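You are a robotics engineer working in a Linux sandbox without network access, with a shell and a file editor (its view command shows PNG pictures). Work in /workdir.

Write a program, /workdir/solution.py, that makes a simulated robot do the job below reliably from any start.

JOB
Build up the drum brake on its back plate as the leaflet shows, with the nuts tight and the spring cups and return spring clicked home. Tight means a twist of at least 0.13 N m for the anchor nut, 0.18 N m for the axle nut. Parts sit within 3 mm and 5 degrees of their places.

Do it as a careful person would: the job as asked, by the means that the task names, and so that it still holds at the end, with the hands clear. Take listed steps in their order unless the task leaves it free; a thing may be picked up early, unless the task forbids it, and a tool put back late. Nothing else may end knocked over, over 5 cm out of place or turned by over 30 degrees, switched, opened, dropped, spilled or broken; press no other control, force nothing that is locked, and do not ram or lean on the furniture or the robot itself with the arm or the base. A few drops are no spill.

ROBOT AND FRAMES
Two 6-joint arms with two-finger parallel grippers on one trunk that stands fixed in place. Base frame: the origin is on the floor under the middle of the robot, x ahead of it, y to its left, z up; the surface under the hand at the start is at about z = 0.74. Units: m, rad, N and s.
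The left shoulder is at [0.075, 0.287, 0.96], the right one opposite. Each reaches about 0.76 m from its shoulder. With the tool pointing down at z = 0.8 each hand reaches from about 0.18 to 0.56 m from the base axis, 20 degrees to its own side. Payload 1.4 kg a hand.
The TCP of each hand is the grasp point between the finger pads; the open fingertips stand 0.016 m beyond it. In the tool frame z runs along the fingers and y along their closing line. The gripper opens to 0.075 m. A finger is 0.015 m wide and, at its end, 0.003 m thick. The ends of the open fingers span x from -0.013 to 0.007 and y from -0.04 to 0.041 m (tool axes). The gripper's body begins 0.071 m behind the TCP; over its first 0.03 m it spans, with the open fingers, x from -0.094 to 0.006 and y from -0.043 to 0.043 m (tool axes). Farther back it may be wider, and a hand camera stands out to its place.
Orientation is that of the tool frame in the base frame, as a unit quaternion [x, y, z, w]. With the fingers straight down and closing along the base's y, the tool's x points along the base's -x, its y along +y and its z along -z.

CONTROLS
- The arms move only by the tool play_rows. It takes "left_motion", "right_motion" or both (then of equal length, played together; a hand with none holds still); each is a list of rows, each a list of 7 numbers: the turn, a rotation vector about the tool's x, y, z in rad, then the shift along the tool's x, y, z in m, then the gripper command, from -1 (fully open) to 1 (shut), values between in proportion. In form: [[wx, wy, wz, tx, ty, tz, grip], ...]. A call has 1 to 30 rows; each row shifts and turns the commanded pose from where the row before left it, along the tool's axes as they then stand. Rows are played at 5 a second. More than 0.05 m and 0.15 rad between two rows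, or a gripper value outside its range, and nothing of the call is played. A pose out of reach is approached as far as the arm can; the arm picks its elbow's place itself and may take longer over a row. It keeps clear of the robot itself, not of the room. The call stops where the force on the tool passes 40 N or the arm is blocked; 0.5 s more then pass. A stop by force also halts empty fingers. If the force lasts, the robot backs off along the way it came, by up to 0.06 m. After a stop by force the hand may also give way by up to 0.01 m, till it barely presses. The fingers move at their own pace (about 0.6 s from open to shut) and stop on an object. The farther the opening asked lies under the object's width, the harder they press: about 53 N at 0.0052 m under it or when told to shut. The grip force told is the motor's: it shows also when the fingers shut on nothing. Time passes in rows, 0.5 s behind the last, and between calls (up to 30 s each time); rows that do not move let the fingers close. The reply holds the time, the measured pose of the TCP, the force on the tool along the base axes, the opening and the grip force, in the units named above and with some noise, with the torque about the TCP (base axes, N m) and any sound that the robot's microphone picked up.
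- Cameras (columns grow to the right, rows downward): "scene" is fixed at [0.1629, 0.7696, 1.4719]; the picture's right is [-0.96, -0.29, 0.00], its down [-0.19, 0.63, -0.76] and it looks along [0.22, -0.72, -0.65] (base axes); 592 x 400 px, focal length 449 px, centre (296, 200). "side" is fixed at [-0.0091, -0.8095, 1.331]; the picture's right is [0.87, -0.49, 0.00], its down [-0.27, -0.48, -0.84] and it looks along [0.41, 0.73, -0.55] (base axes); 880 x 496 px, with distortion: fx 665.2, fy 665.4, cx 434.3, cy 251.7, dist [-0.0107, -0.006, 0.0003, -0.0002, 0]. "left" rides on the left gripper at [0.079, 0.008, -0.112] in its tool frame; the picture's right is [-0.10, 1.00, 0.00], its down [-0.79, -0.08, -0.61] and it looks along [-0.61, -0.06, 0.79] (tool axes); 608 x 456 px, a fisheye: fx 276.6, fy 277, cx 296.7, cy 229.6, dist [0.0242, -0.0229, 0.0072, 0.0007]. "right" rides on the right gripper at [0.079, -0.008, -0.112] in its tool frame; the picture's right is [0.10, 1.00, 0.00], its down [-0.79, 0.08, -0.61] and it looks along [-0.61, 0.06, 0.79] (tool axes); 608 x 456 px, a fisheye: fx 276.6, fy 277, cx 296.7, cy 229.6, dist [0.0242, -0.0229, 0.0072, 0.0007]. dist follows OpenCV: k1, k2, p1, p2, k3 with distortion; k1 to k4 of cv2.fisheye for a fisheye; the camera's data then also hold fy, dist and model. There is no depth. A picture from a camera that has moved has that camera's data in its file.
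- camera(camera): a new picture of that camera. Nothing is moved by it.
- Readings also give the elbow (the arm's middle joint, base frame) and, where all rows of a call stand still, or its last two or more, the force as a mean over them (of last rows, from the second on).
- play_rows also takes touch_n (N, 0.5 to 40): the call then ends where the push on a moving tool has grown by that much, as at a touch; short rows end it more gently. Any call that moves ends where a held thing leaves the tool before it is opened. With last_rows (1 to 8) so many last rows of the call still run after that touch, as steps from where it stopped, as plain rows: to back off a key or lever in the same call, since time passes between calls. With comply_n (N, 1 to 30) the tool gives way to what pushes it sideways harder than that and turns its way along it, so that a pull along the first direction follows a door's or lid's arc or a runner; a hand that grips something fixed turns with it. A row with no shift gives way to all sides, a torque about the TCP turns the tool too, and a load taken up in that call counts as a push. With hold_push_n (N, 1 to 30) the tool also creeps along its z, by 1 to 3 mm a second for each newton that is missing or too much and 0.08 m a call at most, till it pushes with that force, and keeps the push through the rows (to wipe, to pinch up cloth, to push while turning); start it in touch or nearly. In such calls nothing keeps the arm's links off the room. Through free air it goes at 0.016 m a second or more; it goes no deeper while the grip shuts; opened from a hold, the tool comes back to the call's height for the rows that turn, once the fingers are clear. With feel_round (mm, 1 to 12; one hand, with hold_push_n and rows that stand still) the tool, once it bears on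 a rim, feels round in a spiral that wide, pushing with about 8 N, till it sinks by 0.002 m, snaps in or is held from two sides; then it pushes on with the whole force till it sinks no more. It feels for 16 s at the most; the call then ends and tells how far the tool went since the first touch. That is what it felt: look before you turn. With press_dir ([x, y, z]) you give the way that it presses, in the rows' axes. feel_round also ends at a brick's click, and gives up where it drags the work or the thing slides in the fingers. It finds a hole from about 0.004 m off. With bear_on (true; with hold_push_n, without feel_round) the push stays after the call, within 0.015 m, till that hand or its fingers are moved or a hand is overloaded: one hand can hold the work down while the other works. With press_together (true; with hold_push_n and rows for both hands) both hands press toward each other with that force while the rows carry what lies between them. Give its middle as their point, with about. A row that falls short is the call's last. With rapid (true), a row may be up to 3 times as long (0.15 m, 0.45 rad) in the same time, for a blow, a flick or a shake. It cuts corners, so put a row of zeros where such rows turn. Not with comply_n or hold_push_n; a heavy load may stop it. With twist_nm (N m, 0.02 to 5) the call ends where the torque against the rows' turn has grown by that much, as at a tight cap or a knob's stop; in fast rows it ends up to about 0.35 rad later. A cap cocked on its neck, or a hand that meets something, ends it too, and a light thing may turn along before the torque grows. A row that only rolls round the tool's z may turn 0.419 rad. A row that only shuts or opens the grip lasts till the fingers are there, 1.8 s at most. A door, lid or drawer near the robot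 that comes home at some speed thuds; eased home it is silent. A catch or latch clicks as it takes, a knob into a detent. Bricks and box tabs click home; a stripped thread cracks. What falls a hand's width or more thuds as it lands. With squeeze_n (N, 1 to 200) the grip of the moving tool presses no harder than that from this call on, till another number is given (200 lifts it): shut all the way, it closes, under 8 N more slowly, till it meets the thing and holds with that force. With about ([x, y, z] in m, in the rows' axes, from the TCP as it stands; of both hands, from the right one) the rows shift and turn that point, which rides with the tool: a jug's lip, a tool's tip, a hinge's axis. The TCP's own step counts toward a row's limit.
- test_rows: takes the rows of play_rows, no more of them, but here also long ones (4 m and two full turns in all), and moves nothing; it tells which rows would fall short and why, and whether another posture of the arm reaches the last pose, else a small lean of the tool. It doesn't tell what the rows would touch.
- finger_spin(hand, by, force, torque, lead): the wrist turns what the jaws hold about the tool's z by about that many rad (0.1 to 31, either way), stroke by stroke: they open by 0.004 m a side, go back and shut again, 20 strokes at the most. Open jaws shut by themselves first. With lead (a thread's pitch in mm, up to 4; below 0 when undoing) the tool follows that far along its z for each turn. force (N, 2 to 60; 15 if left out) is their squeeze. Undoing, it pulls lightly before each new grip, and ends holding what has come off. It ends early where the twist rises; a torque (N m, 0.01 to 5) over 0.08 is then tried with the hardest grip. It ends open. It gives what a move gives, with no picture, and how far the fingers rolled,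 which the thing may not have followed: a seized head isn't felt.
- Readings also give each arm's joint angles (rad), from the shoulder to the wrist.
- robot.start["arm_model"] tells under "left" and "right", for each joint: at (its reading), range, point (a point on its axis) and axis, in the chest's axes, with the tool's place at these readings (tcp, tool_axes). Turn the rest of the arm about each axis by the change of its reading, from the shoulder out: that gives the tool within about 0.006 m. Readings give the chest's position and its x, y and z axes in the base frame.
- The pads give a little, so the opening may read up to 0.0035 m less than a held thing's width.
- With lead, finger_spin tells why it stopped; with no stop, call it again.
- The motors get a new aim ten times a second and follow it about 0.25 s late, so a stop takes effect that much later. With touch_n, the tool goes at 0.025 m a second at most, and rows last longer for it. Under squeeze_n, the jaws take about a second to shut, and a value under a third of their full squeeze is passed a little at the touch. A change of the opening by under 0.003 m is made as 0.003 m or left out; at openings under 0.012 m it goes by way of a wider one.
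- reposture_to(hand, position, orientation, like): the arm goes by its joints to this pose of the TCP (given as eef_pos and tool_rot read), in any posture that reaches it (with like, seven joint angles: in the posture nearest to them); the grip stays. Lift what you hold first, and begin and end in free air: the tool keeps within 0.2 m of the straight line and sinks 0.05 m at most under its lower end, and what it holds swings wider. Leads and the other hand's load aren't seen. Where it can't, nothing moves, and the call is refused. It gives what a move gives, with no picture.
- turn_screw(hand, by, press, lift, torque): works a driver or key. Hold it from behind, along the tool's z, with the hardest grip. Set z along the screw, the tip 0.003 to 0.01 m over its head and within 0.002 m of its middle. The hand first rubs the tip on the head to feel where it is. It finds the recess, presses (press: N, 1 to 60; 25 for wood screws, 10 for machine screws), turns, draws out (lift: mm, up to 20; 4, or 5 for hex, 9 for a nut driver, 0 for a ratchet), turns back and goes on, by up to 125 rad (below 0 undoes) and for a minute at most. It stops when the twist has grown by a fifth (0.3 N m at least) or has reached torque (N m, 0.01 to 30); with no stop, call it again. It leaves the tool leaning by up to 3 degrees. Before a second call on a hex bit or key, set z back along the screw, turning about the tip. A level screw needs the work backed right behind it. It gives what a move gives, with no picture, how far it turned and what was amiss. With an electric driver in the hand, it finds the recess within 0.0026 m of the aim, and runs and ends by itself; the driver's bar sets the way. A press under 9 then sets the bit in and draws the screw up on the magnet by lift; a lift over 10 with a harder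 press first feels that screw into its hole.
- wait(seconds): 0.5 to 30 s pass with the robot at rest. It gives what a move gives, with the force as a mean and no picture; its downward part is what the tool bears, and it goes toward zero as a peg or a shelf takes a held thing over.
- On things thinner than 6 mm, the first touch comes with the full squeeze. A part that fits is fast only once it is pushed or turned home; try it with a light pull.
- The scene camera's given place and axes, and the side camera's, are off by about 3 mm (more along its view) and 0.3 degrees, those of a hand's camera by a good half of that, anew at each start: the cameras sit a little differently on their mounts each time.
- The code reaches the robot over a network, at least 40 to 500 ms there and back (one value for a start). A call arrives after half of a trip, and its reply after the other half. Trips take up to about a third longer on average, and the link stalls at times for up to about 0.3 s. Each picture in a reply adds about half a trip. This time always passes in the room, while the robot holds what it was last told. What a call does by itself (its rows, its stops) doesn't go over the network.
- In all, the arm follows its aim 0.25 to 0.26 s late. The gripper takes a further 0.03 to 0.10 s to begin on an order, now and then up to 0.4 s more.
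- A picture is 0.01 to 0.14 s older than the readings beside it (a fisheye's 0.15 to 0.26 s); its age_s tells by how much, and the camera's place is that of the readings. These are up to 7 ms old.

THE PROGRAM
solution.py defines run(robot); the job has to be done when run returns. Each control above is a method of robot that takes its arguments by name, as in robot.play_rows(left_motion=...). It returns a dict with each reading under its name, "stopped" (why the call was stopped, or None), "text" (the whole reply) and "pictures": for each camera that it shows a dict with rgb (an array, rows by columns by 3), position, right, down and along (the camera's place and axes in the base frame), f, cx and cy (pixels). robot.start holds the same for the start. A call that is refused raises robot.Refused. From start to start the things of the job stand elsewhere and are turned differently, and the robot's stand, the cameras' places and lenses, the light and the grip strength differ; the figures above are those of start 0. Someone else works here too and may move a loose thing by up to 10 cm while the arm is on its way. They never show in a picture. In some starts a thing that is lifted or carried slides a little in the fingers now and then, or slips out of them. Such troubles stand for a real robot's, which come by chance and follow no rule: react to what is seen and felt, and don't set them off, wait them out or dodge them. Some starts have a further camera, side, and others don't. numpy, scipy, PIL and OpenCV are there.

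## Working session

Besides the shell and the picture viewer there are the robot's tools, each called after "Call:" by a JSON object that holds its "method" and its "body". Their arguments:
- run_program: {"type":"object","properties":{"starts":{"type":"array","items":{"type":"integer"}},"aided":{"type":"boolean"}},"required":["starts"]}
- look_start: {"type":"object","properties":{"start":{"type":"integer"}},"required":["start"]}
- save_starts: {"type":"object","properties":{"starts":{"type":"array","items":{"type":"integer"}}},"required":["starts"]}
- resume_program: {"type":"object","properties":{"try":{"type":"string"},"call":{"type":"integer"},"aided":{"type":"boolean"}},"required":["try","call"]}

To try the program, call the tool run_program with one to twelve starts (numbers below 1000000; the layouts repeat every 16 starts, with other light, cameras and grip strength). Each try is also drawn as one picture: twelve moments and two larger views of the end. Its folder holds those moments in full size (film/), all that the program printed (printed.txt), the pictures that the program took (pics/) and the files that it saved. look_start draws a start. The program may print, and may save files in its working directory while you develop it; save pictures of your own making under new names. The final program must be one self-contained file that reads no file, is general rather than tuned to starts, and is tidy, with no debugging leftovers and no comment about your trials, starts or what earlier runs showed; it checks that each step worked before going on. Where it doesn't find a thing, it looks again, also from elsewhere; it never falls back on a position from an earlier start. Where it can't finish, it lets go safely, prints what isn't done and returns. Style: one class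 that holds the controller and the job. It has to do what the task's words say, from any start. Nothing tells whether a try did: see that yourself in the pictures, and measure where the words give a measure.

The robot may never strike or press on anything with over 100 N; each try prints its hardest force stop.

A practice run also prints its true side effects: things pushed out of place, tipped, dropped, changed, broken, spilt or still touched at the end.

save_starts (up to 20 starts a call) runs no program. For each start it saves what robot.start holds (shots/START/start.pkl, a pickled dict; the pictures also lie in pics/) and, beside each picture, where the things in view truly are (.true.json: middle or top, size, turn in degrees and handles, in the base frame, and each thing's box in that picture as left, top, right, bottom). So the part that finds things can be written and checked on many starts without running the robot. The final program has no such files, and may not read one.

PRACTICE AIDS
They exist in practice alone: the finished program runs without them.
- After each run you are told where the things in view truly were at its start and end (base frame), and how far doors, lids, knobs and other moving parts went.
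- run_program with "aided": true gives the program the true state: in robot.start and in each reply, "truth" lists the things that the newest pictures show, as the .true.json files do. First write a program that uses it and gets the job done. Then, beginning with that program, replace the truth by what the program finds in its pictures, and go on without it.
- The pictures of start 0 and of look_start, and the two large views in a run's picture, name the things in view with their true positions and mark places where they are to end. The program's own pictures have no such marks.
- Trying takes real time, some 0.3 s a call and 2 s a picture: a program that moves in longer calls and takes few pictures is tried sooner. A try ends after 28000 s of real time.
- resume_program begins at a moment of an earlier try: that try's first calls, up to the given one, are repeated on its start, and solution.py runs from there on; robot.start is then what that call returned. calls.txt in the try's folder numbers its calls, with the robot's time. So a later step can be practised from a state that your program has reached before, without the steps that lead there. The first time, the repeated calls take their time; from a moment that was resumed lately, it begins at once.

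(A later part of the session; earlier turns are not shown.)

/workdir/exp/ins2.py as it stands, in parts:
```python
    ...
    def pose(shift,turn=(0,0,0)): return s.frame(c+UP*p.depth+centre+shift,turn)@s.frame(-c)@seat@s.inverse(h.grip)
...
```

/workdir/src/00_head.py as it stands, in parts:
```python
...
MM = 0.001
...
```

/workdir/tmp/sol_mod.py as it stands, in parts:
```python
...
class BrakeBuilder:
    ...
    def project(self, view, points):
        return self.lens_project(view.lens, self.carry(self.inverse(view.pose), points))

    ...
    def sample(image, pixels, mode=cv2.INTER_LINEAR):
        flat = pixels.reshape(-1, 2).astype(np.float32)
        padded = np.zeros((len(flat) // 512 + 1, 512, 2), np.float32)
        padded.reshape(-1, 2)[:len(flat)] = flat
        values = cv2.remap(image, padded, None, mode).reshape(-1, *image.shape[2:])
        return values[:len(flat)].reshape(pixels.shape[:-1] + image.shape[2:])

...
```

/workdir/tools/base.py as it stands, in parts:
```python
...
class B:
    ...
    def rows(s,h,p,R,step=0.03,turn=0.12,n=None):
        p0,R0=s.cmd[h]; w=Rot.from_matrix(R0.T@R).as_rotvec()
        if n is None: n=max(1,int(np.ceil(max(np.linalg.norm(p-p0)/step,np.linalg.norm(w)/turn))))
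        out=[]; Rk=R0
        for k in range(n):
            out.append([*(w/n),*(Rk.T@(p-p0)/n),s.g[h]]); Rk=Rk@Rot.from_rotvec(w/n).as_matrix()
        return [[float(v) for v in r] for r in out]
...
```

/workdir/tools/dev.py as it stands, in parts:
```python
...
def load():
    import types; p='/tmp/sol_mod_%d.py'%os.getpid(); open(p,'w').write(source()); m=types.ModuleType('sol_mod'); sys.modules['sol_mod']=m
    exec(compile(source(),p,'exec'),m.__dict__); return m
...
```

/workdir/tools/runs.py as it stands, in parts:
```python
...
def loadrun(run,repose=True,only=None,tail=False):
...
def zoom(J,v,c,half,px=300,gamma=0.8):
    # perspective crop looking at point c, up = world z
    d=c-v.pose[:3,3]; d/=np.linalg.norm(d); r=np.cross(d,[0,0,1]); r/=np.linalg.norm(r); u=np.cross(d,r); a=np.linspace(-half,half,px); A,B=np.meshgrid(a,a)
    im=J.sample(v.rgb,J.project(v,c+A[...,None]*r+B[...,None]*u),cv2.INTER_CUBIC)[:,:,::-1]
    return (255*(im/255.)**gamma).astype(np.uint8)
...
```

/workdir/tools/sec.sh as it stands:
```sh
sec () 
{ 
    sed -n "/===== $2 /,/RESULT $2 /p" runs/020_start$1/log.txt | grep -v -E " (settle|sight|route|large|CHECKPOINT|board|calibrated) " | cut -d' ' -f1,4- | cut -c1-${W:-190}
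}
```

```bash
cd /workdir && cat > tools/moves.py <<'EOF'
# things that moved between pictures, from the truth kept with the pictures
import sys,pickle,numpy as np,re
run=sys.argv[1]; pat=sys.argv[2] if len(sys.argv)>2 else '.'
S=pickle.load(open('/workdir/runs/%s/state.pkl'%run,'rb')); last={}
for k in S['kept']:
    T=k['truth']; T=T['things'] if isinstance(T,dict) else T
    for t in T or []:
        key=t.get('id',t['name']); c=np.array(t['centre'])
        if not re.search(pat,t['name']): continue
        L=last.setdefault(t['name'],[])
        d=[np.linalg.norm(c-e[0]) for e in L]
        if not d or min(d)>.003:
            print(k['n'],k['tag'],'|',t['name'],c,t.get('tilt'),t.get('turn'),'held' if k['held'] else ''); L.append([c,k['n']])
        else: L[int(np.argmin(d))][1]=k['n']
for n,L in last.items(): print(n,[(tuple(e[0].tolist()),e[1]) for e in L if e[0][2]<.785])
EOF
for s in 64 69 70 77; do echo "## $s"; python tools/moves.py 020_start$s cup | cut -c1-260; done; python - <<'EOF'
import pickle
S=pickle.load(open('/workdir/runs/020_start64/state.pkl','rb')); print(S['kept'][0]['truth'] if not isinstance(S['kept'][0]['truth'],dict) else {k:(v if k!='things' else v[0]) for k,v in S['kept'][0]['truth'].items()})
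EOF
```

```text
## 64
4 survey | spring cup [0.295 0.355 0.756] 0 None 
4 survey | spring cup [ 0.52  -0.161  0.744] 180 None 
861 set down cup | spring cup [ 0.257 -0.083  0.767] 97 None held
873 take cup | spring cup [ 0.241 -0.089  0.749] 90 None 
878 mount cup | spring cup [0.294 0.355 0.797] 0 None held
882 mount cup | spring cup [0.406 0.064 0.849] 1 None held
884 mount cup | spring cup [0.402 0.063 0.839] 1 None held
893 check cup | spring cup [0.405 0.063 0.828] 0 None 
spring cup [((0.295, 0.355, 0.756), 873), ((0.52, -0.161, 0.744), 852), ((0.257, -0.083, 0.767), 861), ((0.241, -0.089, 0.749), 1456)]
## 69
4 survey | spring cup [0.349 0.044 0.744] 0 None 
4 survey | spring cup [ 0.436 -0.273  0.756] 0 None 
96 take anchor bush | spring cup [ 0.451 -0.324  0.756] 0 None 
888 mount cup | spring cup [0.346 0.045 0.782] 1 None held
892 mount cup | spring cup [0.502 0.015 0.848] 1 None held
895 mount cup | spring cup [0.501 0.014 0.84 ] 1 None held
904 check cup | spring cup [0.505 0.013 0.828] 0 None 
spring cup [((0.349, 0.044, 0.744), 883), ((0.436, -0.273, 0.756), 92), ((0.451, -0.324, 0.756), 1343), ((0.346, 0.045, 0.782), 888)]
## 70
4 survey | spring cup [0.335 0.167 0.756] 0 None 
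4 survey | spring cup [ 0.523 -0.225  0.744] 180 None 
702 set down cup | spring cup [0.466 0.124 0.776] 97 None held
712 inspect cup | spring cup [0.463 0.124 0.762] 90 None 
736 mount cup | spring cup [0.332 0.167 0.793] 1 None held
738 mount cup | spring cup [0.453 0.012 0.846] 1 None held
740 mount cup | spring cup [0.454 0.013 0.841] 1 None held
751 check cup | spring cup [0.455 0.013 0.828] 0 None 
spring cup [((0.335, 0.167, 0.756), 730), ((0.523, -0.225, 0.744), 694), ((0.466, 0.124, 0.776), 702), ((0.463, 0.124, 0.762), 1245)]
## 77
4 survey | spring cup [0.619 0.228 0.756] 0 None 
4 survey | spring cup [ 0.384 -0.023  0.744] 0 None 
452 inspect camshaft | spring cup [ 0.609 -1.614  0.01 ] 90 None 
1386 mount cup | spring cup [0.617 0.228 0.791] 1 None held
1389 mount cup | spring cup [0.554 0.064 0.85 ] 1 None held
1392 mount cup | spring cup [0.553 0.062 0.84 ] 0 None held
1399 check cup | spring cup [0.555 0.063 0.828] 0 None 
spring cup [((0.619, 0.228, 0.756), 1381), ((0.384, -0.023, 0.744), 444), ((0.609, -1.614, 0.01), 1855)]
[{'name': 'anchor bush', 'centre': [0.504, 0.201, 0.762], 'size': [0.017, 0.017, 0.019], 'yaw': -19.0, 'tilt': 0, 'foot_top_z': [0.752, 0.771]}, {'name': 'left trailer brakeshoe', 'centre': [0.464, 0.313, 0.769], 'size': [0.108, 0.193, 0.034], 'yaw': -90.0, 'tilt': 0, 'foot_top_z': [0.752, 0.786]}, {'name': 'cam roller', 'centre': [0.361, 0.126, 0.751], 'size': [0.021, 0.021, 0.014], 'yaw': 5.0, 'tilt': 90, 'foot_top_z': [0.739, 0.762]}, {'name': 'blue steady spring', 'centre': [0.43, 0.175, 0.759], 'size': [0.016, 0.015, 0.014], 'yaw': -90.0, 'tilt': 0, 'foot_top_z': [0.752, 0.766]}, {'name': 'anchor bush', 'centre': [0.513, -0.274, 0.762], 'size': [0.017, 0.017, 0.019], 'yaw': 94.0, 'tilt': 0, 'foot_top_z': [0.752, 0.771]}, {'name':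 'right trailer brakeshoe', 'centre': [0.465, -0.363, 0.769], 'size': [0.108, 0.193, 0.034], 'yaw': -90.0, 'tilt': 0, 'foot_top_z': [0.752, 0.786]}, {'name': 'cam roller', 'centre': [0.548, -0.254, 0.759], 'size': [0.021, 0.021, 0.014], 'yaw': 8.0, 'tilt': 0, 'foot_top_z': [0.752, 0.766]}, {'name': 'blue steady spring', 'centre': [0.43, -0.225, 0.759], 'size': [0.016, 0.015, 0.014], 'yaw': -90.0, 'tilt': 0, 'foot_top_z': [0.752, 0.766]}, {'name': 'flanged cam bush', 'centre': [0.441, 0.405, 0.75], 'size': [0.028, 0.028, 0.021], 'yaw': -48.0, 'tilt': 0, 'foot_top_z': [0.74, 0.761]}, {'name': 'brake camshaft', 'centre': [0.465, 0.27, 0.777], 'size': [0.019, 0.042, 0.05], 'yaw': -90.0, 'tilt': 0, 'foot_top_z': [0.752, 0.802]}, {'name': 'anchor link', 'centre': [0.322, 0.193, 0.762], 'size': [0.072, 0.024, 0.005], 'yaw': -90.0, 'tilt': 0, 'foot_top_z': [0.76, 0.765]}, {'name': 'alloy hub', 'centre': [0.274, -0.383, 0.778], 'size': [0.096, 0.096, 0.052], 'yaw': -166.0, 'tilt': 0, 'foot_top_z': [0.752, 0.804]}, {'name': 'black axle washer', 'centre': [0.295, -0.24, 0.762], 'size': [0.036, 0.036, 0.004], 'yaw': -90.0, 'tilt': 0, 'foot_top_z': [0.76, 0.764]}, {'name': 'spring cup', 'centre': [0.295, 0.355, 0.756], 'size': [0.019, 0.019, 0.009], 'yaw': 170.0, 'tilt': 0, 'foot_top_z': [0.752, 0.761]}, {'name': 'anchor nut', 'centre': [0.231, -0.068, 0.745], 'size': [0.017, 0.02, 0.01], 'yaw': -168.0, 'tilt': 0, 'foot_top_z': [0.74, 0.75]}, {'name': 'spring cup', 'centre': [0.52, -0.161, 0.744], 'size': [0.019, 0.019, 0.009], 'yaw': 62.0, 'tilt': 180, 'foot_top_z': [0.74, 0.749]}]
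```

```bash
cd /workdir && . tools/sec.sh; for s in 64 70; do echo "#### $s"; sec $s 13 | grep -v " stock [^c]" | head -40; done
```

```text
#### 64
849 ===== 13 cup
849 plan cup ('right', 0.9, 48) True
852 resight cup 0.175 [-0.8798 -0.9634 -0.233]
856 shut right 18.8 17.9 52.7
861 held cup [0.10 0.01 -0.00 0.12 -0.03 0.06] [0.13 -0.01 0.15 -0.04 2.15 0.06]
867 plan cup ('left', 0.5, 10) False
873 resight cup 0.561 [-0.0838 -0.7344 0.184]
876 shut left 18.8 17.9 53.5
878 held cup [0.28 0.23 0.20 0.17 0.10 0.21] [0.08 -0.07 -0.88 0.01 -0.76 -0.00]
882 located 0.244 [-0.4225 -0.0094 0.2112]
882 held cup [0.34 0.29 0.28 0.14 0.16 0.12] [-0.01 -0.13 -0.61 0.07 -0.26 -0.01]
882 offset [1.99 0.91 14.19]
884 located 0.235 [-0.3829 0.2402 0.2132]
884 held cup [0.34 0.29 0.30 0.14 0.15 0.11] [-0.11 -0.11 -0.53 0.11 -0.42 -0.02]
884 offset [-2.13 -0.06 4.59]
886 pecked [0.54 0.23 -5.27]
887 press 7 True [1.44 1.04 1.46] [0.20 -0.80 6.80]
888 press 11 True [0.2138 -0.1926 0.7308] [-0.30 1.00 11.10]
889 HEARD snap
889 press 15 True [0.7354 0.5204 -0.3754] [-0.40 -0.10 13.60]
890 PUT True
893 located 0.223 [-0.1599 0.5436 0.0936]
893 check cup [0.5198 0.4449] [0.0201 0.3621 -0.6338] [-0.0022 -0.0147 0]
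893   TRUE blue steady spring [-2.68 -0.94 -12.72] 7 None
893   TRUE spring cup [-0.6795 0.0565 -0.7205] 0 None
893 RESULT 13 cup True 124
#### 70
686 ===== 13 cup
690 inspected cup [0.5229 -0.2263 0.7458] 180 0.344 cup/180:0.34 cup/0:0.23 cup/0:0.22
690 plan cup ('right', 0.94, 48) True
694 resight cup 0.22 [-0.3816 0.1962 -0.0552]
697 shut right 18.8 17.8 55.8
702 held cup [0.11 0.06 0.00 0.14 -0.02 0.04] [-0.01 -0.00 0.03 0.02 1.64 -0.03]
719 inspected axle nut [0.2862 -0.2798 0.7589] 0 0.69 axle nut/0:0.69 axle nut/90:0.17 axle nut/90:0.08
724 inspected cup [0.3328 0.165 0.7565] 0 0.434 cup/0:0.43 cup/180:0.25 cup/180:0.24
724 plan cup ('right', 0.49, 15) False
730 resight cup 0.197 [-0.4495 0.9849 -0.1965]
734 shut right 18.8 17.8 55.9
736 held cup [0.17 0.15 0.07 0.14 0.02 0.09] [-1.50 0.17 0.32 -0.02 -0.03 -0.01]
738 located 0.328 [0.1165 0.9066 0.1989]
738 held cup [0.10 0.06 0.03 0.03 0.03 0.04] [-0.05 0.12 -0.99 0.00 -0.93 -0.01]
738 offset [-1.58 -0.53 10.55]
740 located 0.327 [-0.1872 0.8985 0.2779]
740 held cup [0.12 0.07 0.06 0.04 0.02 0.02] [-0.05 0.59 -0.77 -0.05 -0.50 -0.02]
740 offset [-0.40 0.00 5.18]
743 pecked [0.04 0.51 -6.78]
744 press 7 True [-0.694 0.648 -0.7343] [-1.20 -1.10 4.10]
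745 press 11 True [-1.19 0.99 -1.38] [0.20 0.20 9.70]
746 press 15 True [-1.40 0.47 -2.34] [-0.50 0.30 12.90]
747 HEARD snap
747 press 19 True [-1.86 0.84 -4.13] [0.90 -0.10 15.50]
748 PUT True
751 located 0.322 [-0.73 1.55 0.23]
751 check cup [0.4137 -0.0135] [0.12 -0.64 -1.24] [0.0354 -0.0204 0]
751   TRUE blue steady spring [-0.32 -1.55 -12.90] 0 None
751   TRUE spring cup [-0.3196 0.4466 -0.897] 0 None
751 RESULT 13 cup True 210
```

```bash
cd /workdir && cat tools/show.py tools/runs.py; ls runs/020_start70/pics | sed -n '1,3p'; cat src/60_find.py
```

```text
# usage: show.py run n1 n2 ... [crop x0,y0,x1,y1 via CROP] ; shows the hand pictures taken at those call numbers
import sys,glob,os,cv2,numpy as np,pickle
run='/workdir/runs/'+sys.argv[1]; st=pickle.load(open(run+'/state.pkl','rb'))
F=sorted([f for f in glob.glob(run+'/pics/*.png') if f.endswith(('left.png','right.png')) and not os.path.basename(f).startswith('000')],key=lambda f:int(os.path.basename(f).split('_')[0]))
K=st['kept']; F=F[len(F)-len(K):]; x0,y0,x1,y1=map(int,os.environ.get('CROP','200,150,400,330').split(',')); sc=float(os.environ.get('S',2)); ims=[]
for n in map(int,sys.argv[2:]):
    i=int(np.argmin([abs(k['n']-n) for k in K])); im=cv2.imread(F[i])[y0:y1,x0:x1]; im=(255*(im/255.)**.75).astype(np.uint8)
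    im=cv2.resize(im,None,fx=sc,fy=sc,interpolation=cv2.INTER_CUBIC); cv2.putText(im,'%d %s'%(K[i]['n'],K[i]['tag']),(3,14),0,.5,(0,0,255),1); ims.append(im)
c=int(os.environ.get('C',3)); ims+=[ims[0]*0]*(-len(ims)%c if len(ims)>c else 0); cv2.imwrite('/workdir/tmp/m.png',np.vstack([np.hstack(ims[i:i+c]) for i in range(0,len(ims),c)]))
import sys; sys.path.insert(0,'/workdir/tools')
from dev import *
M=load(); R=M.Record; MM=1e-3; DEG=np.pi/180
class Stub:
    def __init__(s): s.start=pickle.load(open('/workdir/shots/0/start.pkl','rb'))
class Job(M.BrakeBuilder):
    def note(s,*a):
        if s.verbose: print(*[np.round(x,3) if isinstance(x,(float,np.ndarray,np.floating)) else x for x in a])
    def keep(s,v): pass
    verbose=False
_sh=None
def loadrun(run,repose=True,only=None,tail=False):
    global _sh
    if _sh is not None: Job.make_shapes=lambda s:_sh
    J=Job(Stub()); _sh=J.shapes; st=pickle.load(open(run+'/state.pkl','rb')); J.plate.pose=J.surroundings.pose=st['plate']; J.plate_guess=st['plate'][:3,3].copy(); H={h.name:h for h in J.hands}
    for n,h in H.items():
        h.model,h.mount=st['hands'][n]
        if len(h.model)>18: J.set_model(h,np.r_[h.model,np.zeros(23-len(h.model))])
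    J.sightings=[R(**{**x,'hand':H[x['hand']]}) for x in st['sightings']]
    V=[]; T={}; J.boards=[J.body(*b) for b in st.get('boards',[])]
    F=sorted([f for f in glob.glob(run+'/pics/*.png') if f.endswith(('left.png','right.png')) and not os.path.basename(f).startswith('000')],key=lambda f:int(os.path.basename(f).split('_')[0]))
    for k,f in zip(st['kept'],F[len(F)-len(st['kept']):] if tail else F):
        assert k['hand'] in f; f=[f]
        if only and not only(k): continue
        v=J.make_view(pic(f[0])); v.__dict__.update(k); v.hand=H[k['hand']]; v.lit=v.free.copy(); J.mask_gripper(v); v.f=f[0]
        if repose: J.repose(v)
        V.append(v); t=k['truth']
        for t in (t['things'] if isinstance(t,dict) else t or []): T[t['name'],tuple(t['centre'])]=t
    return J,V,list(T.values())
def zoom(J,v,c,half,px=300,gamma=0.8):
    # perspective crop looking at point c, up = world z
    d=c-v.pose[:3,3]; d/=np.linalg.norm(d); r=np.cross(d,[0,0,1]); r/=np.linalg.norm(r); u=np.cross(d,r); a=np.linspace(-half,half,px); A,B=np.meshgrid(a,a)
    im=J.sample(v.rgb,J.project(v,c+A[...,None]*r+B[...,None]*u),cv2.INTER_CUBIC)[:,:,::-1]
    return (255*(im/255.)**gamma).astype(np.uint8)
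def ortho(J,v,pose,x0,x1,y0,y1,z=0,ppm=4,grid=10,gamma=0.8):
    # top view in the frame 'pose' (mm); x up, y left
    xs=np.arange(x1,x0,-1/ppm); ys=np.arange(y1,y0,-1/ppm); Y,X=np.meshgrid(ys,xs)
    im=J.sample(v.rgb,J.project(v,J.carry(pose,np.stack([X,Y,0*X+z],-1)*MM)),cv2.INTER_CUBIC)[:,:,::-1]
    im=(255*(im/255.)**gamma).astype(np.uint8).copy()
    if grid:
        for x in range(int(np.ceil(x0/grid))*grid,int(x1)+1,grid):
            for y in range(int(np.ceil(y0/grid))*grid,int(y1)+1,grid):
                cv2.circle(im,(int(round((y1-y)*ppm)),int(round((x1-x)*ppm))),2 if x%50==0 and y%50==0 else 1,(0,255,255),-1)
            if x%(2*grid)==0: cv2.putText(im,str(x),(0,int((x1-x)*ppm)+4),0,.4,(0,0,255),1)
        for y in range(int(np.ceil(y0/grid))*grid,int(y1)+1,grid):
            if y%(2*grid)==0: cv2.putText(im,str(y),(int((y1-y)*ppm)-10,10),0,.4,(0,0,255),1)
    return im
def withfound(s,only=lambda k:k['tag']=='survey'):
    J,V,T=loadrun('runs/009_start%d'%s,only=only); f=pickle.load(open('tmp/found%d.pkl'%s,'rb'))
    J.boards=[J.body(*b) for b in f['boards']]; J.loose=[J.body(*b[:2]) for b in f['B'][:5]]
    for h,m in zip(J.hands,f['models']): h.model=m
    for v in V: J.repose(v)
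    for v,p in zip([v for v in V if v.tag=='survey'],f['poses']): v.pose=p
    return J,V,T
000_left.json
000_left.png
000_right.json
    # ------------------------------------------------------------------ finding the parts

    def body(self, kind, pose):
        return Record(kind=kind, shape=self.shapes[kind], pose=pose, score=0.0, seen=False, odds={})

    def middle(self, body):
        return self.carry(body.pose, body.shape.centre)

    def lowest(self, body):
        return (self.carry(body.pose, body.shape.balls[:, :3])[:, 2] - body.shape.balls[:, 3]).min()

    def laid(self, kind, turn, spot, floor):
        """A part with that turn and its middle over a spot, standing on a level floor."""
        body = self.body(kind, self.frame(turn=turn))
        body.pose[:3, 3] = np.r_[spot[:2] - self.middle(body)[:2], floor - self.lowest(body)]
        return body

    def rest_turns(self, kind, step, tilts=None):
        """The turns in which a part may lie, a step of yaw (degrees) apart."""
        traits, turns = KINDS[kind], []
        for tilt in [tilt for tilt in tilts or traits.rests if tilt <= 90 or not traits.reversible]:
            span = (180 if traits.reversible and tilt == 90 else 360) if tilt % 180 else 360 / (traits.order or 360)
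            turns += [self.spin(2, yaw * DEG) @ self.spin(1, tilt * DEG) for yaw in np.arange(0, span - 0.1, step)]
        return turns

    def clearest(self, views, body, count):
        """The views that show most of a body, and largest."""
        points, others = self.carry(body.pose, body.shape.balls[::len(body.shape.balls) // 16, :3]), self.obstacles(body)
        ranked = []
        for view in views:
            sight = view.pose[:3, 3] - self.middle(body)
            if np.linalg.norm(sight) < 0.55:
                seen = self.sample(view.free, self.project(view, points), cv2.INTER_NEAREST) > 0
                seen[seen] = ~self.hidden(others, points[seen] + UP * 2 * MM, view.pose[:3, 3]) if seen.any() else []
                if seen.mean() > 0.4:
                    ranked.append((seen.mean() ** 2 * sight[2] / np.linalg.norm(sight) ** 3, view))
        return [view for _, view in sorted(ranked, key=lambda entry: -entry[0])[:count]]

    def refine(self, body, views, shift, rise, tilt, yaw, reaches, others=()):
        """Fits a body's pose to views, within the given spreads."""
        found = self.fit([body], views, self.frame(self.middle(body)), np.array([shift, shift, rise, tilt, tilt, yaw]), reaches, others)
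        body.pose, body.score, body.amount = found.move @ body.pose, found.score, found.amount
        return body

    def edge_maps(self, views):
        """The edges of the views laid on level planes, 10 mm apart, as maps of edge direction."""
        x0, x1, y0, y1 = WORK_AREA
        size = round((x1 - x0) / MAP_CELL), round((y1 - y0) / MAP_CELL)
        maps, cover = np.zeros((7, *size, 2), np.float32), np.full(size, 0.2, np.float32)
        coarse = np.stack(np.meshgrid(np.linspace(x0, x1, 70), np.linspace(y0, y1, 130), [self.table_height()], indexing="ij"), -1)[:, :, 0]
        for view in views:
            eye, field = view.pose[:3, 3], self.edge_fields(view).direction
            view.fields = None
            rows, columns = np.nonzero(np.hypot(field[..., 0], field[..., 1]) > 0.3)
            strength = field[rows, columns, 0] + 1j * field[rows, columns, 1]
            pixels, normal = np.c_[columns, rows].astype(float), np.angle(strength) / 2
            rays, next_rays = (self.sight_lines(view, at) for at in (pixels, pixels + np.c_[np.sin(normal), -np.cos(normal)]))
            steep = rays[:, 2] < -0.5
            slopes, next_slopes = (ray[steep, :2] / -ray[steep, 2:] for ray in (rays, next_rays))
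            step = (next_slopes - slopes) @ [1, 1j]
            votes = np.abs(strength[steep]) * step ** 2 / np.abs(step) * rays[steep, 2] ** 4
            for level, layer in enumerate(maps):
                drop = eye[2] - self.table_height() - level * 10 * MM
                cells = np.round((eye[:2] + slopes * drop - [x0, y0]) / MAP_CELL).astype(int)
                inside = np.all((cells >= 0) & (cells < size), axis=1)
                np.add.at(layer, tuple(cells[inside].T), np.c_[votes.real, votes.imag][inside] * drop / MAP_CELL)
            cosine = (eye - coarse)[..., 2] / np.linalg.norm(eye - coarse, axis=-1)
            seen = self.sample(view.free, self.project(view, coarse), cv2.INTER_NEAREST) * (cosine > 0.5) * cosine ** 4
            cover += cv2.resize(seen, size[::-1])
        return [np.clip(cv2.GaussianBlur(layer, (0, 0), 1.3) / cover[..., None], -0.5, 0.5) for layer in maps]

    def sweep(self, maps, bodies, count, allowed=None):
        """Slides each of the bodies over the edge maps; gives those that match best, moved to their places."""
        x0, _, y0, _ = WORK_AREA
        best, which = np.full(maps[0].shape[:2], -1.0, np.float32), np.zeros(maps[0].shape[:2], int)
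        for number, body in enumerate(bodies):
            middle = self.middle(body)
            points, directions, _ = self.contour(body, middle + UP * 50)
            shown = ~self.hidden([body], points, middle + UP * 50) & (np.abs(directions[:, 2]) < 0.5)
            votes = (directions[:, :2] @ [1, 1j]) ** 2 / shown.sum()
            cells = np.round((points - middle)[:, :2] / MAP_CELL).astype(int)
            levels = np.clip(np.round((points[:, 2] - self.table_height()) / (10 * MM)), 0, 6).astype(int)
            half, total = np.abs(cells).max(0), 0
            for level in np.flatnonzero(np.bincount(levels[shown]) > 0.15 * shown.sum()):
                kernel, chosen = np.zeros((*(2 * half + 1), 2), np.float32), shown & (levels == level)
                np.add.at(kernel, tuple((cells[chosen] + half).T), np.c_[votes.real, votes.imag][chosen])
                total = total + cv2.matchTemplate(np.pad(maps[level], [half[[0, 0]], half[[1, 1]], (0, 0)]), kernel, cv2.TM_CCORR)
            which[total > best] = number
            best = np.maximum(best, total)
        peaks = np.argwhere(best >= cv2.dilate(best, np.ones((9, 9))))
        peaks = [peak for peak in peaks[np.argsort(-best[tuple(peaks.T)])] if allowed is None or allowed(peak * MAP_CELL + [x0, y0])]
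        found = []
        for peak in peaks[:count]:
            body = bodies[which[tuple(peak)]]
            found.append(self.body(body.kind, self.frame((*(peak * MAP_CELL + [x0, y0] - self.middle(body)[:2]), 0)) @ body.pose))
        return found

    def find_boards(self, views, maps):
        """Places the two boards, and has the arms' models agree with them."""
        self.boards = []
        for side, kind in zip(SIDES, ("left board", "right board")):
            trials = [self.laid(kind, (0, 0, yaw * DEG), np.zeros(2), self.table_height()) for yaw in np.arange(-12, 12.1, 1.5)]
            trials = self.sweep(maps, trials, 3, lambda spot: 0.2 < side * (spot[1] - self.plate.pose[1, 3]) < 0.4)
            for trial in trials:
                self.refine(trial, self.clearest(views, trial, 5), 5 * MM, 0.01 * MM, 0, 0.02, (4, 3, 2, 1.2))
            self.boards.append(max(trials, key=lambda trial: trial.score - 3 * abs((trial.pose - self.plate.pose)[0, 3])))
            self.note("board", self.boards[-1].score, self.twist(self.inverse(self.plate.pose) @ self.boards[-1].pose) * 1000)  #dev
            self.forget_fields(views)
        for _ in range(2):
            sightings = [self.sight_plate(view, 4, boards=self.boards) for view in views]
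            self.sightings = [sighting for sighting in sightings if sighting]
            self.forget_fields(views)
            self.calibrate_arms(self.sightings, False)
            for view in views:
                self.repose(view)
            for board in self.boards:
                self.refine(board, self.clearest(views, board, 7), 5 * MM, 0.01 * MM, 0, 0.02, (2, 1.2))
                self.forget_fields(views)
                self.note("board", board.score, self.twist(self.inverse(self.plate.pose) @ board.pose) * 1000)  #dev
        self.anchor(views)

    def anchor(self, views):
        """Corrects the views' poses by the plate and the boards in them."""
        for view in views:
            sighting = self.sight_plate(view, boards=self.boards)
            view.pose, view.fields = self.plate.pose @ sighting.camera if sighting else view.pose, None

    @staticmethod
    def forget_fields(views):
        for view in views:
            view.fields = None

    def find_large(self, kind, views, maps):
        """Fits of a large part at the likeliest places for it, best first."""
        fits = []
        for floor in {"link": (1.2,), "camshaft": (0, 1)}.get(kind, (0.7,)):
            trials = [self.laid(kind, turn, np.zeros(2), self.table_height() + floor * BOARD_HEIGHT) for turn in self.rest_turns(kind, 5)]
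            for body in self.sweep(maps, trials, 5, self.open_ground):
                chosen = self.clearest(views, body, 4)
                if chosen:
                    for reaches in ((7, 5, 3), (3, 2, 1.2, 0.8)):
                        self.refine(body, chosen, 8 * MM, 10 * MM, 0.08, 0.08, reaches, self.obstacles())
                    fits.append(body)
                    self.note("large", kind, self.middle(body), body.score)  #dev
                self.forget_fields(views)
        return sorted(fits, key=lambda body: -body.score)

    def open_ground(self, spot):
        """Whether a spot lies clear of the plate's stand and the leaflet."""
        point = np.r_[spot[:2], self.table_height() + 0.01]
        return np.linalg.norm(point - self.plate.pose[:3, 3]) > 0.11 and self.distance([self.surroundings], point[None])[0] > 5 * MM

    def find_return_spring(self, views):
        """Fits of the return spring, in each way that it may lie, to the red streaks in the views; best first."""
        streaks, fits = [], []
        for view in views:
            red, green, blue = np.moveaxis(cv2.GaussianBlur(view.rgb, (0, 0), 0.8) + 4.0, -1, 0)
            mask = ((red > 1.6 * np.maximum(green, blue)) & (red > 50) & (view.free > 0)).astype(np.uint8)
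            count, labels, stats, _ = cv2.connectedComponentsWithStats(cv2.morphologyEx(mask, cv2.MORPH_OPEN, np.ones((4, 4))))
            for label in 1 + np.flatnonzero(stats[1:, cv2.CC_STAT_AREA] > 150):
                rays, eye = self.sight_lines(view, np.argwhere(labels == label)[:, ::-1]), view.pose[:3, 3]
                points = eye + rays * (self.table_height() + 0.015 - eye[2]) / np.minimum(rays[:, 2:], -0.1)
                axes = np.linalg.eigh(np.cov(points[:, :2].T))[1].T[::-1]
                low, high = np.percentile(points[:, :2] @ axes.T, (1, 99), axis=0)
                if 0.05 < (high - low)[0] < 0.17 and (high - low)[1] < 0.03 and rays[:, 2].mean() < -0.6:
                    spot = np.r_[(low + high) / 2 @ axes, points[0, 2]]
                    whole = np.exp(-((high - low)[0] / 0.015 - 5.6) ** 2) + 0.3
                    streaks.append((-rays[:, 2].mean() * whole / np.linalg.norm(spot - eye), view, spot, np.arctan2(*axes[0, ::-1])))
        for _, view, spot, bearing in sorted(streaks, key=lambda streak: -streak[0])[:2]:
            for roll in np.arange(0, 360, 45) * DEG:
                body = self.body("return spring", self.frame(spot, self.spin(2, bearing + np.pi / 2) @ self.spin(1, roll)))
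                self.snap(body, view, 0.012)
                self.refine(body, [view], 4 * MM, 8 * MM, 0.1, 0.1, (3, 2, 1.2), self.obstacles())
                chosen = [view] + self.clearest([other for other in views if other is not view], body, 3)
                fits.append(self.triangulate(body, chosen, self.obstacles(), 0.15))
                self.note("large", "spring", self.middle(body), roll / DEG, np.arccos(body.pose[2, 2]) / DEG, body.score)  #dev
            self.forget_fields(views)
        return sorted(fits, key=lambda body: -body.score)

    def snap(self, body, view, span, ways=(X, Y, 0.4 * Z)):
        """Shifts a body within a span, along the ways by their length, to where it matches a view best; gives how well."""
        edges, middle = self.visible_edges(view, [body]), self.middle(body)
        if edges.weights.sum() < 8:
            return 0.0
        match, shift = self.best_shifts(view, edges, span * view.lens.fx / np.linalg.norm(middle - view.pose[:3, 3]))[0]
        slopes = (self.project(view, middle + np.multiply(ways, MM)) - self.project(view, middle)).T / MM
        body.pose[:3, 3] += np.linalg.pinv(slopes, 0.2) @ shift @ np.array(ways)
        return match / (edges.weights.sum() + 10)

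    def colour_match(self, body, view):
        """What a brass or blue part's score gains by filling just the patch of its colour in a view."""
        sign = {"brass": -1, "blue": 0.7}.get(KINDS[body.kind].colour)
        pixels = self.project(view, self.carry(body.pose, body.shape.balls[:, :3]))
        low, high = np.maximum(pixels.min(0) - 20, 0).astype(int), np.maximum(pixels.max(0) + 20, 0).astype(int)
        window = np.s_[low[1]:high[1], low[0]:high[0]]
        model = cv2.erode(self.silhouettes(view, [body]), np.ones((5, 5)))[window] & view.free[window]
        if sign is None or model.sum() < 40:
            return 0.0
        red, _, blue = np.moveaxis(np.log(view.rgb[window] + 15.0), -1, 0)
        tint = sign * (blue - red)
        coloured = (tint > np.median(tint[view.free[window] > model]) + 0.22) & (view.free[window] > 0)
        _, labels = cv2.connectedComponents(coloured.astype(np.uint8))
        patch = np.argwhere(np.isin(labels, labels[(model > 0) & coloured]))[:, ::-1]
        hulls = [cv2.fillPoly(np.zeros_like(model), [cv2.convexHull(points.astype(np.int32))], 1) if len(points) else 0 * model
                 for points in (patch, np.argwhere(model)[:, ::-1])]
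        return 0.6 * max((hulls[0] & hulls[1]).sum() / (hulls[0] | hulls[1]).sum() - 0.6, 0)

    def colour_near(self, view, spot):
        rings = np.vstack([self.arc(radius) for radius in (2.5, 5, 7.5)]) * MM
        red, green, blue = self.sample(view.rgb, self.project(view, spot + np.c_[rings, np.zeros(len(rings))])).T + 4.0
        shares = {"red": np.mean(red > 1.65 * np.maximum(green, blue)), "blue": np.mean(blue > 1.45 * red),
                  "brass": np.mean((blue < 0.42 * red) & (green > 0.6 * red)), "grey": 0.2}
        return max(shares, key=shares.get)

    def blobs(self, views, known):
        """Places where something small, and not yet known, stands out from its ground; the plainest first."""
        x0, x1, y0, y1 = WORK_AREA
        grid = np.stack(np.meshgrid(np.arange(x0, x1, MAP_CELL), np.arange(y0, y1, MAP_CELL), [0.0], indexing="ij"), -1)[:, :, 0]
        grid[..., 2] = self.floor_under(grid, [self.plate, *self.boards, *self.mounted]) + 7 * MM
        total, cover = np.zeros(grid.shape[:2]), np.zeros(grid.shape[:2])
        for view in views:
            eye = view.pose[:3, 3]
            cosine = (eye - grid)[..., 2] / np.linalg.norm(eye - grid, axis=-1)
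            seen = cosine > 0.62
            pixels = self.project(view, grid[seen])
            size = int(0.024 * view.lens.fx / (eye[2] - self.table_height())) * 2 + 1
            red, green, blue = np.moveaxis(np.log(cv2.GaussianBlur(view.rgb, (0, 0), 0.8) + 10.0), -1, 0)
            tint, light = (np.clip(image, 0, 255).astype(np.uint8) for image in ((blue - red) * 80 + 160, green * 70 - 150))
            odd = np.maximum(np.abs(tint - cv2.medianBlur(tint, size).astype(np.float32)) - 5,
                             0.6 * (light - cv2.medianBlur(light, size).astype(np.float32)) - 10)
            weight = np.zeros(seen.shape)
            weight[seen] = self.sample(view.free & (1 - self.silhouettes(view, known)), pixels, cv2.INTER_NEAREST)
            weight *= cosine ** 5 / (eye[2] - self.table_height()) ** 2
            total[seen] += weight[seen] * self.sample(np.clip(odd / 20, 0, 1), pixels)
            cover += weight
        odd = cv2.GaussianBlur(total / (cover + 0.5), (0, 0), 2.2)
        odd -= cv2.GaussianBlur(odd, (0, 0), 5) * 0.7
        self.odd = odd  #dev
        peaks = (odd >= cv2.dilate(odd, np.ones((7, 7)))) & (odd > BLOB_FLOOR)
        peaks[peaks] = self.distance([self.surroundings], grid[peaks]) > 5 * MM
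        order = np.argsort(-odd[peaks])
        return list(zip(odd[peaks][order], grid[peaks][order]))

    def floor_under(self, points, bodies, stands=False):
        """The height of the table, or of the bodies' broad level faces or even their low stands, under each point."""
        floor = np.full(points.shape[:-1], self.table_height())
        for body in bodies:
            for prism in body.shape.prisms:
                if prism.radius > 0.06 and prism.high - prism.low < 0.013 or stands and prism.high < 0.01:
                    over = self.outline_distance(prism, self.carry(self.inverse(body.pose), points * [1, 1, 0] + UP * body.pose[2, 3])) < 0
                    floor[over] = np.maximum(floor[over], body.pose[2, 3] + prism.high)
        return floor

    def silhouettes(self, view, bodies):
        """A mask of the bodies in a view, with a thin margin, but without the broad faces that things may lie on."""
        mask = np.zeros_like(view.free)
        for body in bodies:
            loose = any(body is other for other in self.loose)
            patches = [] if body.shape.prisms else [ball[:3] + ball[3] * np.vstack([np.eye(3), -np.eye(3)]) for ball in body.shape.balls]
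            for prism in body.shape.prisms:
                if loose or prism.radius < 0.06:
                    low, high = (np.c_[prism.loops[0], np.full(len(prism.loops[0]), level)] for level in (prism.low, prism.high))
                    patches += [high, *np.stack([low, high, np.roll(high, 1, 0), np.roll(low, 1, 0)], 1)]
            if patches:
                pixels = self.project(view, self.carry(body.pose, np.vstack(patches))).round().astype(np.int32)
                for patch in np.split(pixels, np.cumsum([len(patch) for patch in patches])[:-1]):
                    cv2.fillPoly(mask, [patch if body.shape.prisms else cv2.convexHull(patch)], 1)
        return cv2.dilate(mask, np.ones((5, 5)))

    def guesses(self, view, spot, kinds, tilts=None):
        """For the likeliest kinds and ways of lying, the best match near a spot in one view."""
        trials, best = [], {}
        for kind in kinds:
            span = max(0.008, 0.4 * (self.shapes[kind].high - self.shapes[kind].low).max())
            for turn in self.rest_turns(kind, 30 if tilts else 15 if KINDS[kind].order else 22.5, tilts):
                body = self.grounded(self.laid(kind, turn, spot, 0))
                body.pose[:3, 3] += self.along_sight(view, spot, self.middle(body)[2]) - self.middle(body)
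                trials.append((self.snap(body, view, span), (kind, round(turn[2, 2], 1)), body))
        for _, manner, body in sorted(trials, key=lambda trial: -trial[0]):
            best.setdefault(manner, body)
        for body in best.values():
            body.pose[:3, 3] += self.along_sight(view, self.middle(body), self.middle(self.grounded(body))[2]) - self.middle(body)
        return list(best.values())[:6]

    @staticmethod
    def along_sight(view, point, height):
        sight = point - view.pose[:3, 3]
        return point + sight * (height - point[2]) / sight[2]

    def triangulate(self, body, views, others, tilt=0.03):
        """Slides a body along the first view's line of sight to where the other views bear it out."""
        middle = self.middle(body)
        places = np.array([self.along_sight(views[0], middle, middle[2] + rise) for rise in np.arange(-0.016, 0.0161, 0.001)])
        support = np.zeros(len(places))
        for view in views[1:]:
            edges = self.visible_edges(view, [body], others)
            if len(edges.points):
                support += self.edge_support(view, edges, self.project(view, places) - self.project(view, middle), 1.0) @ edges.weights
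        if support.max() > 0:
            body.pose = self.frame(places[np.argmax(support)] - middle) @ body.pose
        return self.refine(body, views, 3 * MM, 4 * MM, tilt, 0.1, (2, 1.2, 0.8), others)

    def find_small(self, views, spot, kinds):
        """Rival fits of small parts near a spot, best first."""
        chosen, known = self.clearest(views, self.laid("cup", np.eye(3), spot, spot[2] - 7 * MM), 4), self.obstacles()
        if not chosen:
            return []
        colour = self.colour_near(chosen[0], spot)
        rivals = [self.refine(body, chosen[:1], 3 * MM, 3 * MM, 0.03, 0.2, (2, 1.2, 0.8), known)
                  for body in self.guesses(chosen[0], spot, [kind for kind in kinds if KINDS[kind].colour == colour])]
        rivals = [self.triangulate(body, chosen, known) for body in rivals if body.score + self.colour_match(body, chosen[0]) > 0.12]
        for body in rivals:
            body.score += self.colour_match(body, chosen[0])
        return sorted(rivals, key=lambda body: -body.score)
```

```bash
cd /workdir && export OMP_NUM_THREADS=1 OPENBLAS_NUM_THREADS=1; cat > tools/zm.py <<'EOF'
# zm.py half  run:x,y,z:n1,n2.. ... -> zooms on a point in the given pictures (or best 4 if range a-b)
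import sys; sys.path.insert(0,'/workdir/tools')
from runs import *
half=float(sys.argv[1])*MM; rows=[]; PX=int(os.environ.get('PX',220))
for a in sys.argv[2:]:
    run,c,ns=a.split(':'); c=np.array(eval(c))
    if '-' in ns: lo,hi=map(int,ns.split('-')); only=lambda k:lo<=k['n']<=hi and np.linalg.norm(k['pose'][:3,3]-c)<.3
    else: N=[int(x) for x in ns.split(',')]; only=lambda k:k['n'] in N
    J,V,T=loadrun('runs/'+run,repose=False,only=only)
    if '-' in ns: V=sorted([v for v in V if J.sample(v.free,J.project(v,c[None]),cv2.INTER_NEAREST)[0]>0],key=lambda v:np.linalg.norm(v.pose[:3,3]-c))[:4]
    ims=[]
    for v in V[:4]:
        im=zoom(J,v,c,half,PX).copy(); cv2.putText(im,'%s %d'%(run[-2:],v.n),(3,14),0,.5,(0,0,255),1); ims.append(im)
    rows.append(np.hstack(ims+[np.zeros((PX,PX,3),np.uint8)]*(4-len(ims))))
cv2.imwrite('/workdir/tmp/m.png',np.vstack(rows))
EOF
python tools/zm.py 30 020_start70:.463,.124,.762:705-900 020_start64:.241,-.089,.749:862-1070 020_start69:.3068,-.484,.75:910-1000 020_start64:.246,.368,.76:1013-1075 020_start71:.345,-.075,.749:0-405
```

```text
(no output)
```

View /workdir/tmp/m.png

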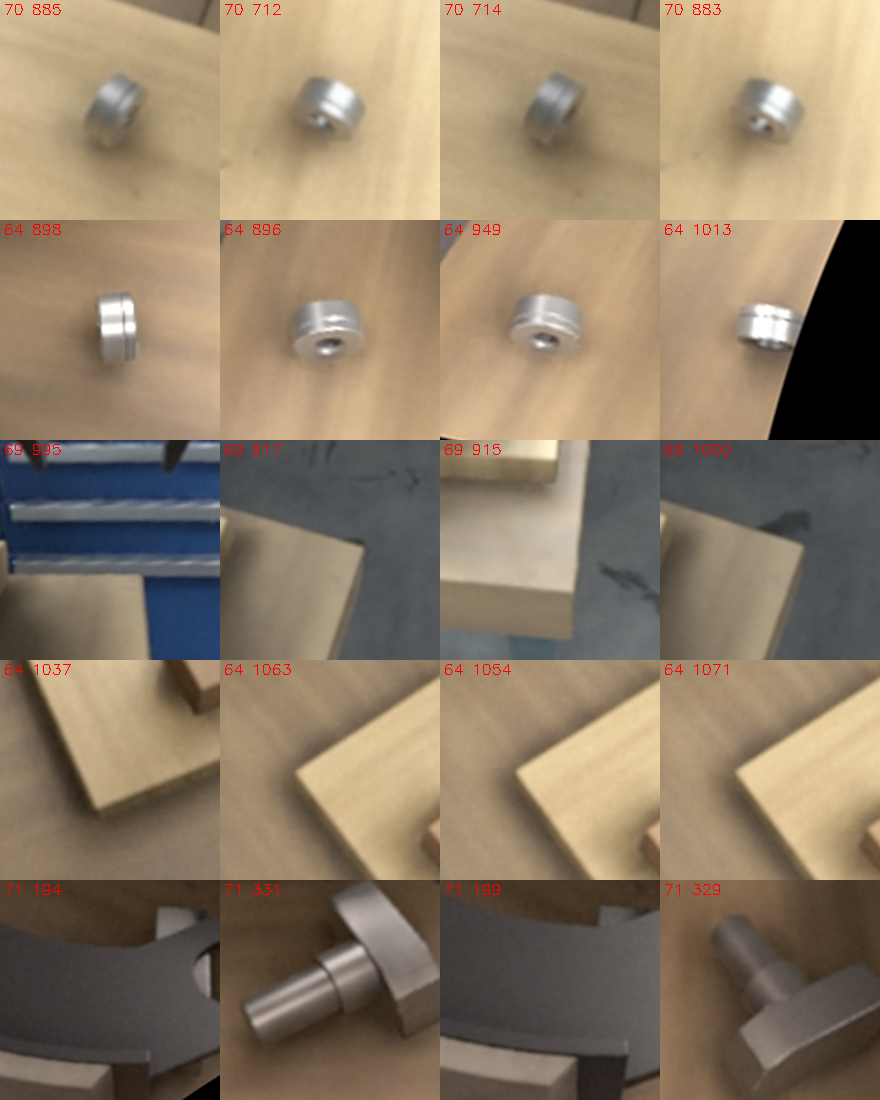

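```bash
cd /workdir && . tools/sec.sh; for s in 64 67 70 71; do echo "#### $s"; W=150 sec $s 15 | grep -v -E " stock [^r]| located" | head -24; done
```

```text
#### 64
1130 ===== 15 return spring
1134 inspected return spring [0.2328 0.1118 0.761] 173 0.247 
1134 plan return spring ('left', 0.03, 20) True
1136 resight return spring 0.327 [-0.64 -1.29 -0.80]
1139 shut left 12.8 0 40.4
1190 stock return spring [0.2352 0.1078 0.7462] 34.2 {'return spring': 0.18}
1240 stock return spring [0.234 0.1091 0.7481] 24.8 {'return spring': 0.27}
1245 RESULT 15 return spring False 249
#### 67
903 ===== 15 return spring
908 inspected return spring [0.2828 0.3385 0.7562] 171 0.269 
908 plan return spring ('left', 0.16, 20) True
911 resight return spring 0.159 [1.64 -0.73 -0.48]
914 shut left 12.8 0 46.1
965 stock return spring [0.2789 0.3386 0.7508] 14.7 {'return spring': 0.31}
970 inspected return spring [0.2782 0.3415 0.7585] 169 0.299 
970 plan return spring ('left', 0.25, -5) True
974 resight return spring 0.0928 [5.09 8.53 -1.17]
979 inspected return spring [0.2803 0.3398 0.7485] 17.5 0.332 
979 plan return spring ('left', 0.45, -5) True
982 resight return spring 0.186 [-0.9627 0.5657 0.4487]
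988 shut left 12.8 11.8 59.8
992 held return spring [0.26 0.23 0.22 0.24 0.15 0.18] [-1.39 -0.13 0.39 0.06 2.04 0.33]
1046 stock return spring [0.3154 0.2058 0.7678] 3.13 {'return spring': 0.19}
1096 stock return spring [0.3151 0.1985 0.7661] 146 {'return spring': 0.27}
1101 RESULT 15 return spring False 502
#### 70
900 ===== 15 return spring
995 stock return spring [0.266 0.2141 0.7534] 93.2 {'return spring': 0.15}
1000 RESULT 15 return spring False 258
#### 71
901 ===== 15 return spring
951 stock return spring [0.3662 0.1986 0.7753] 166 {'return spring': 0.12}
1001 stock return spring [0.367 0.2013 0.7663] 3.95 {'return spring': 0.23}
1006 RESULT 15 return spring False 243
```

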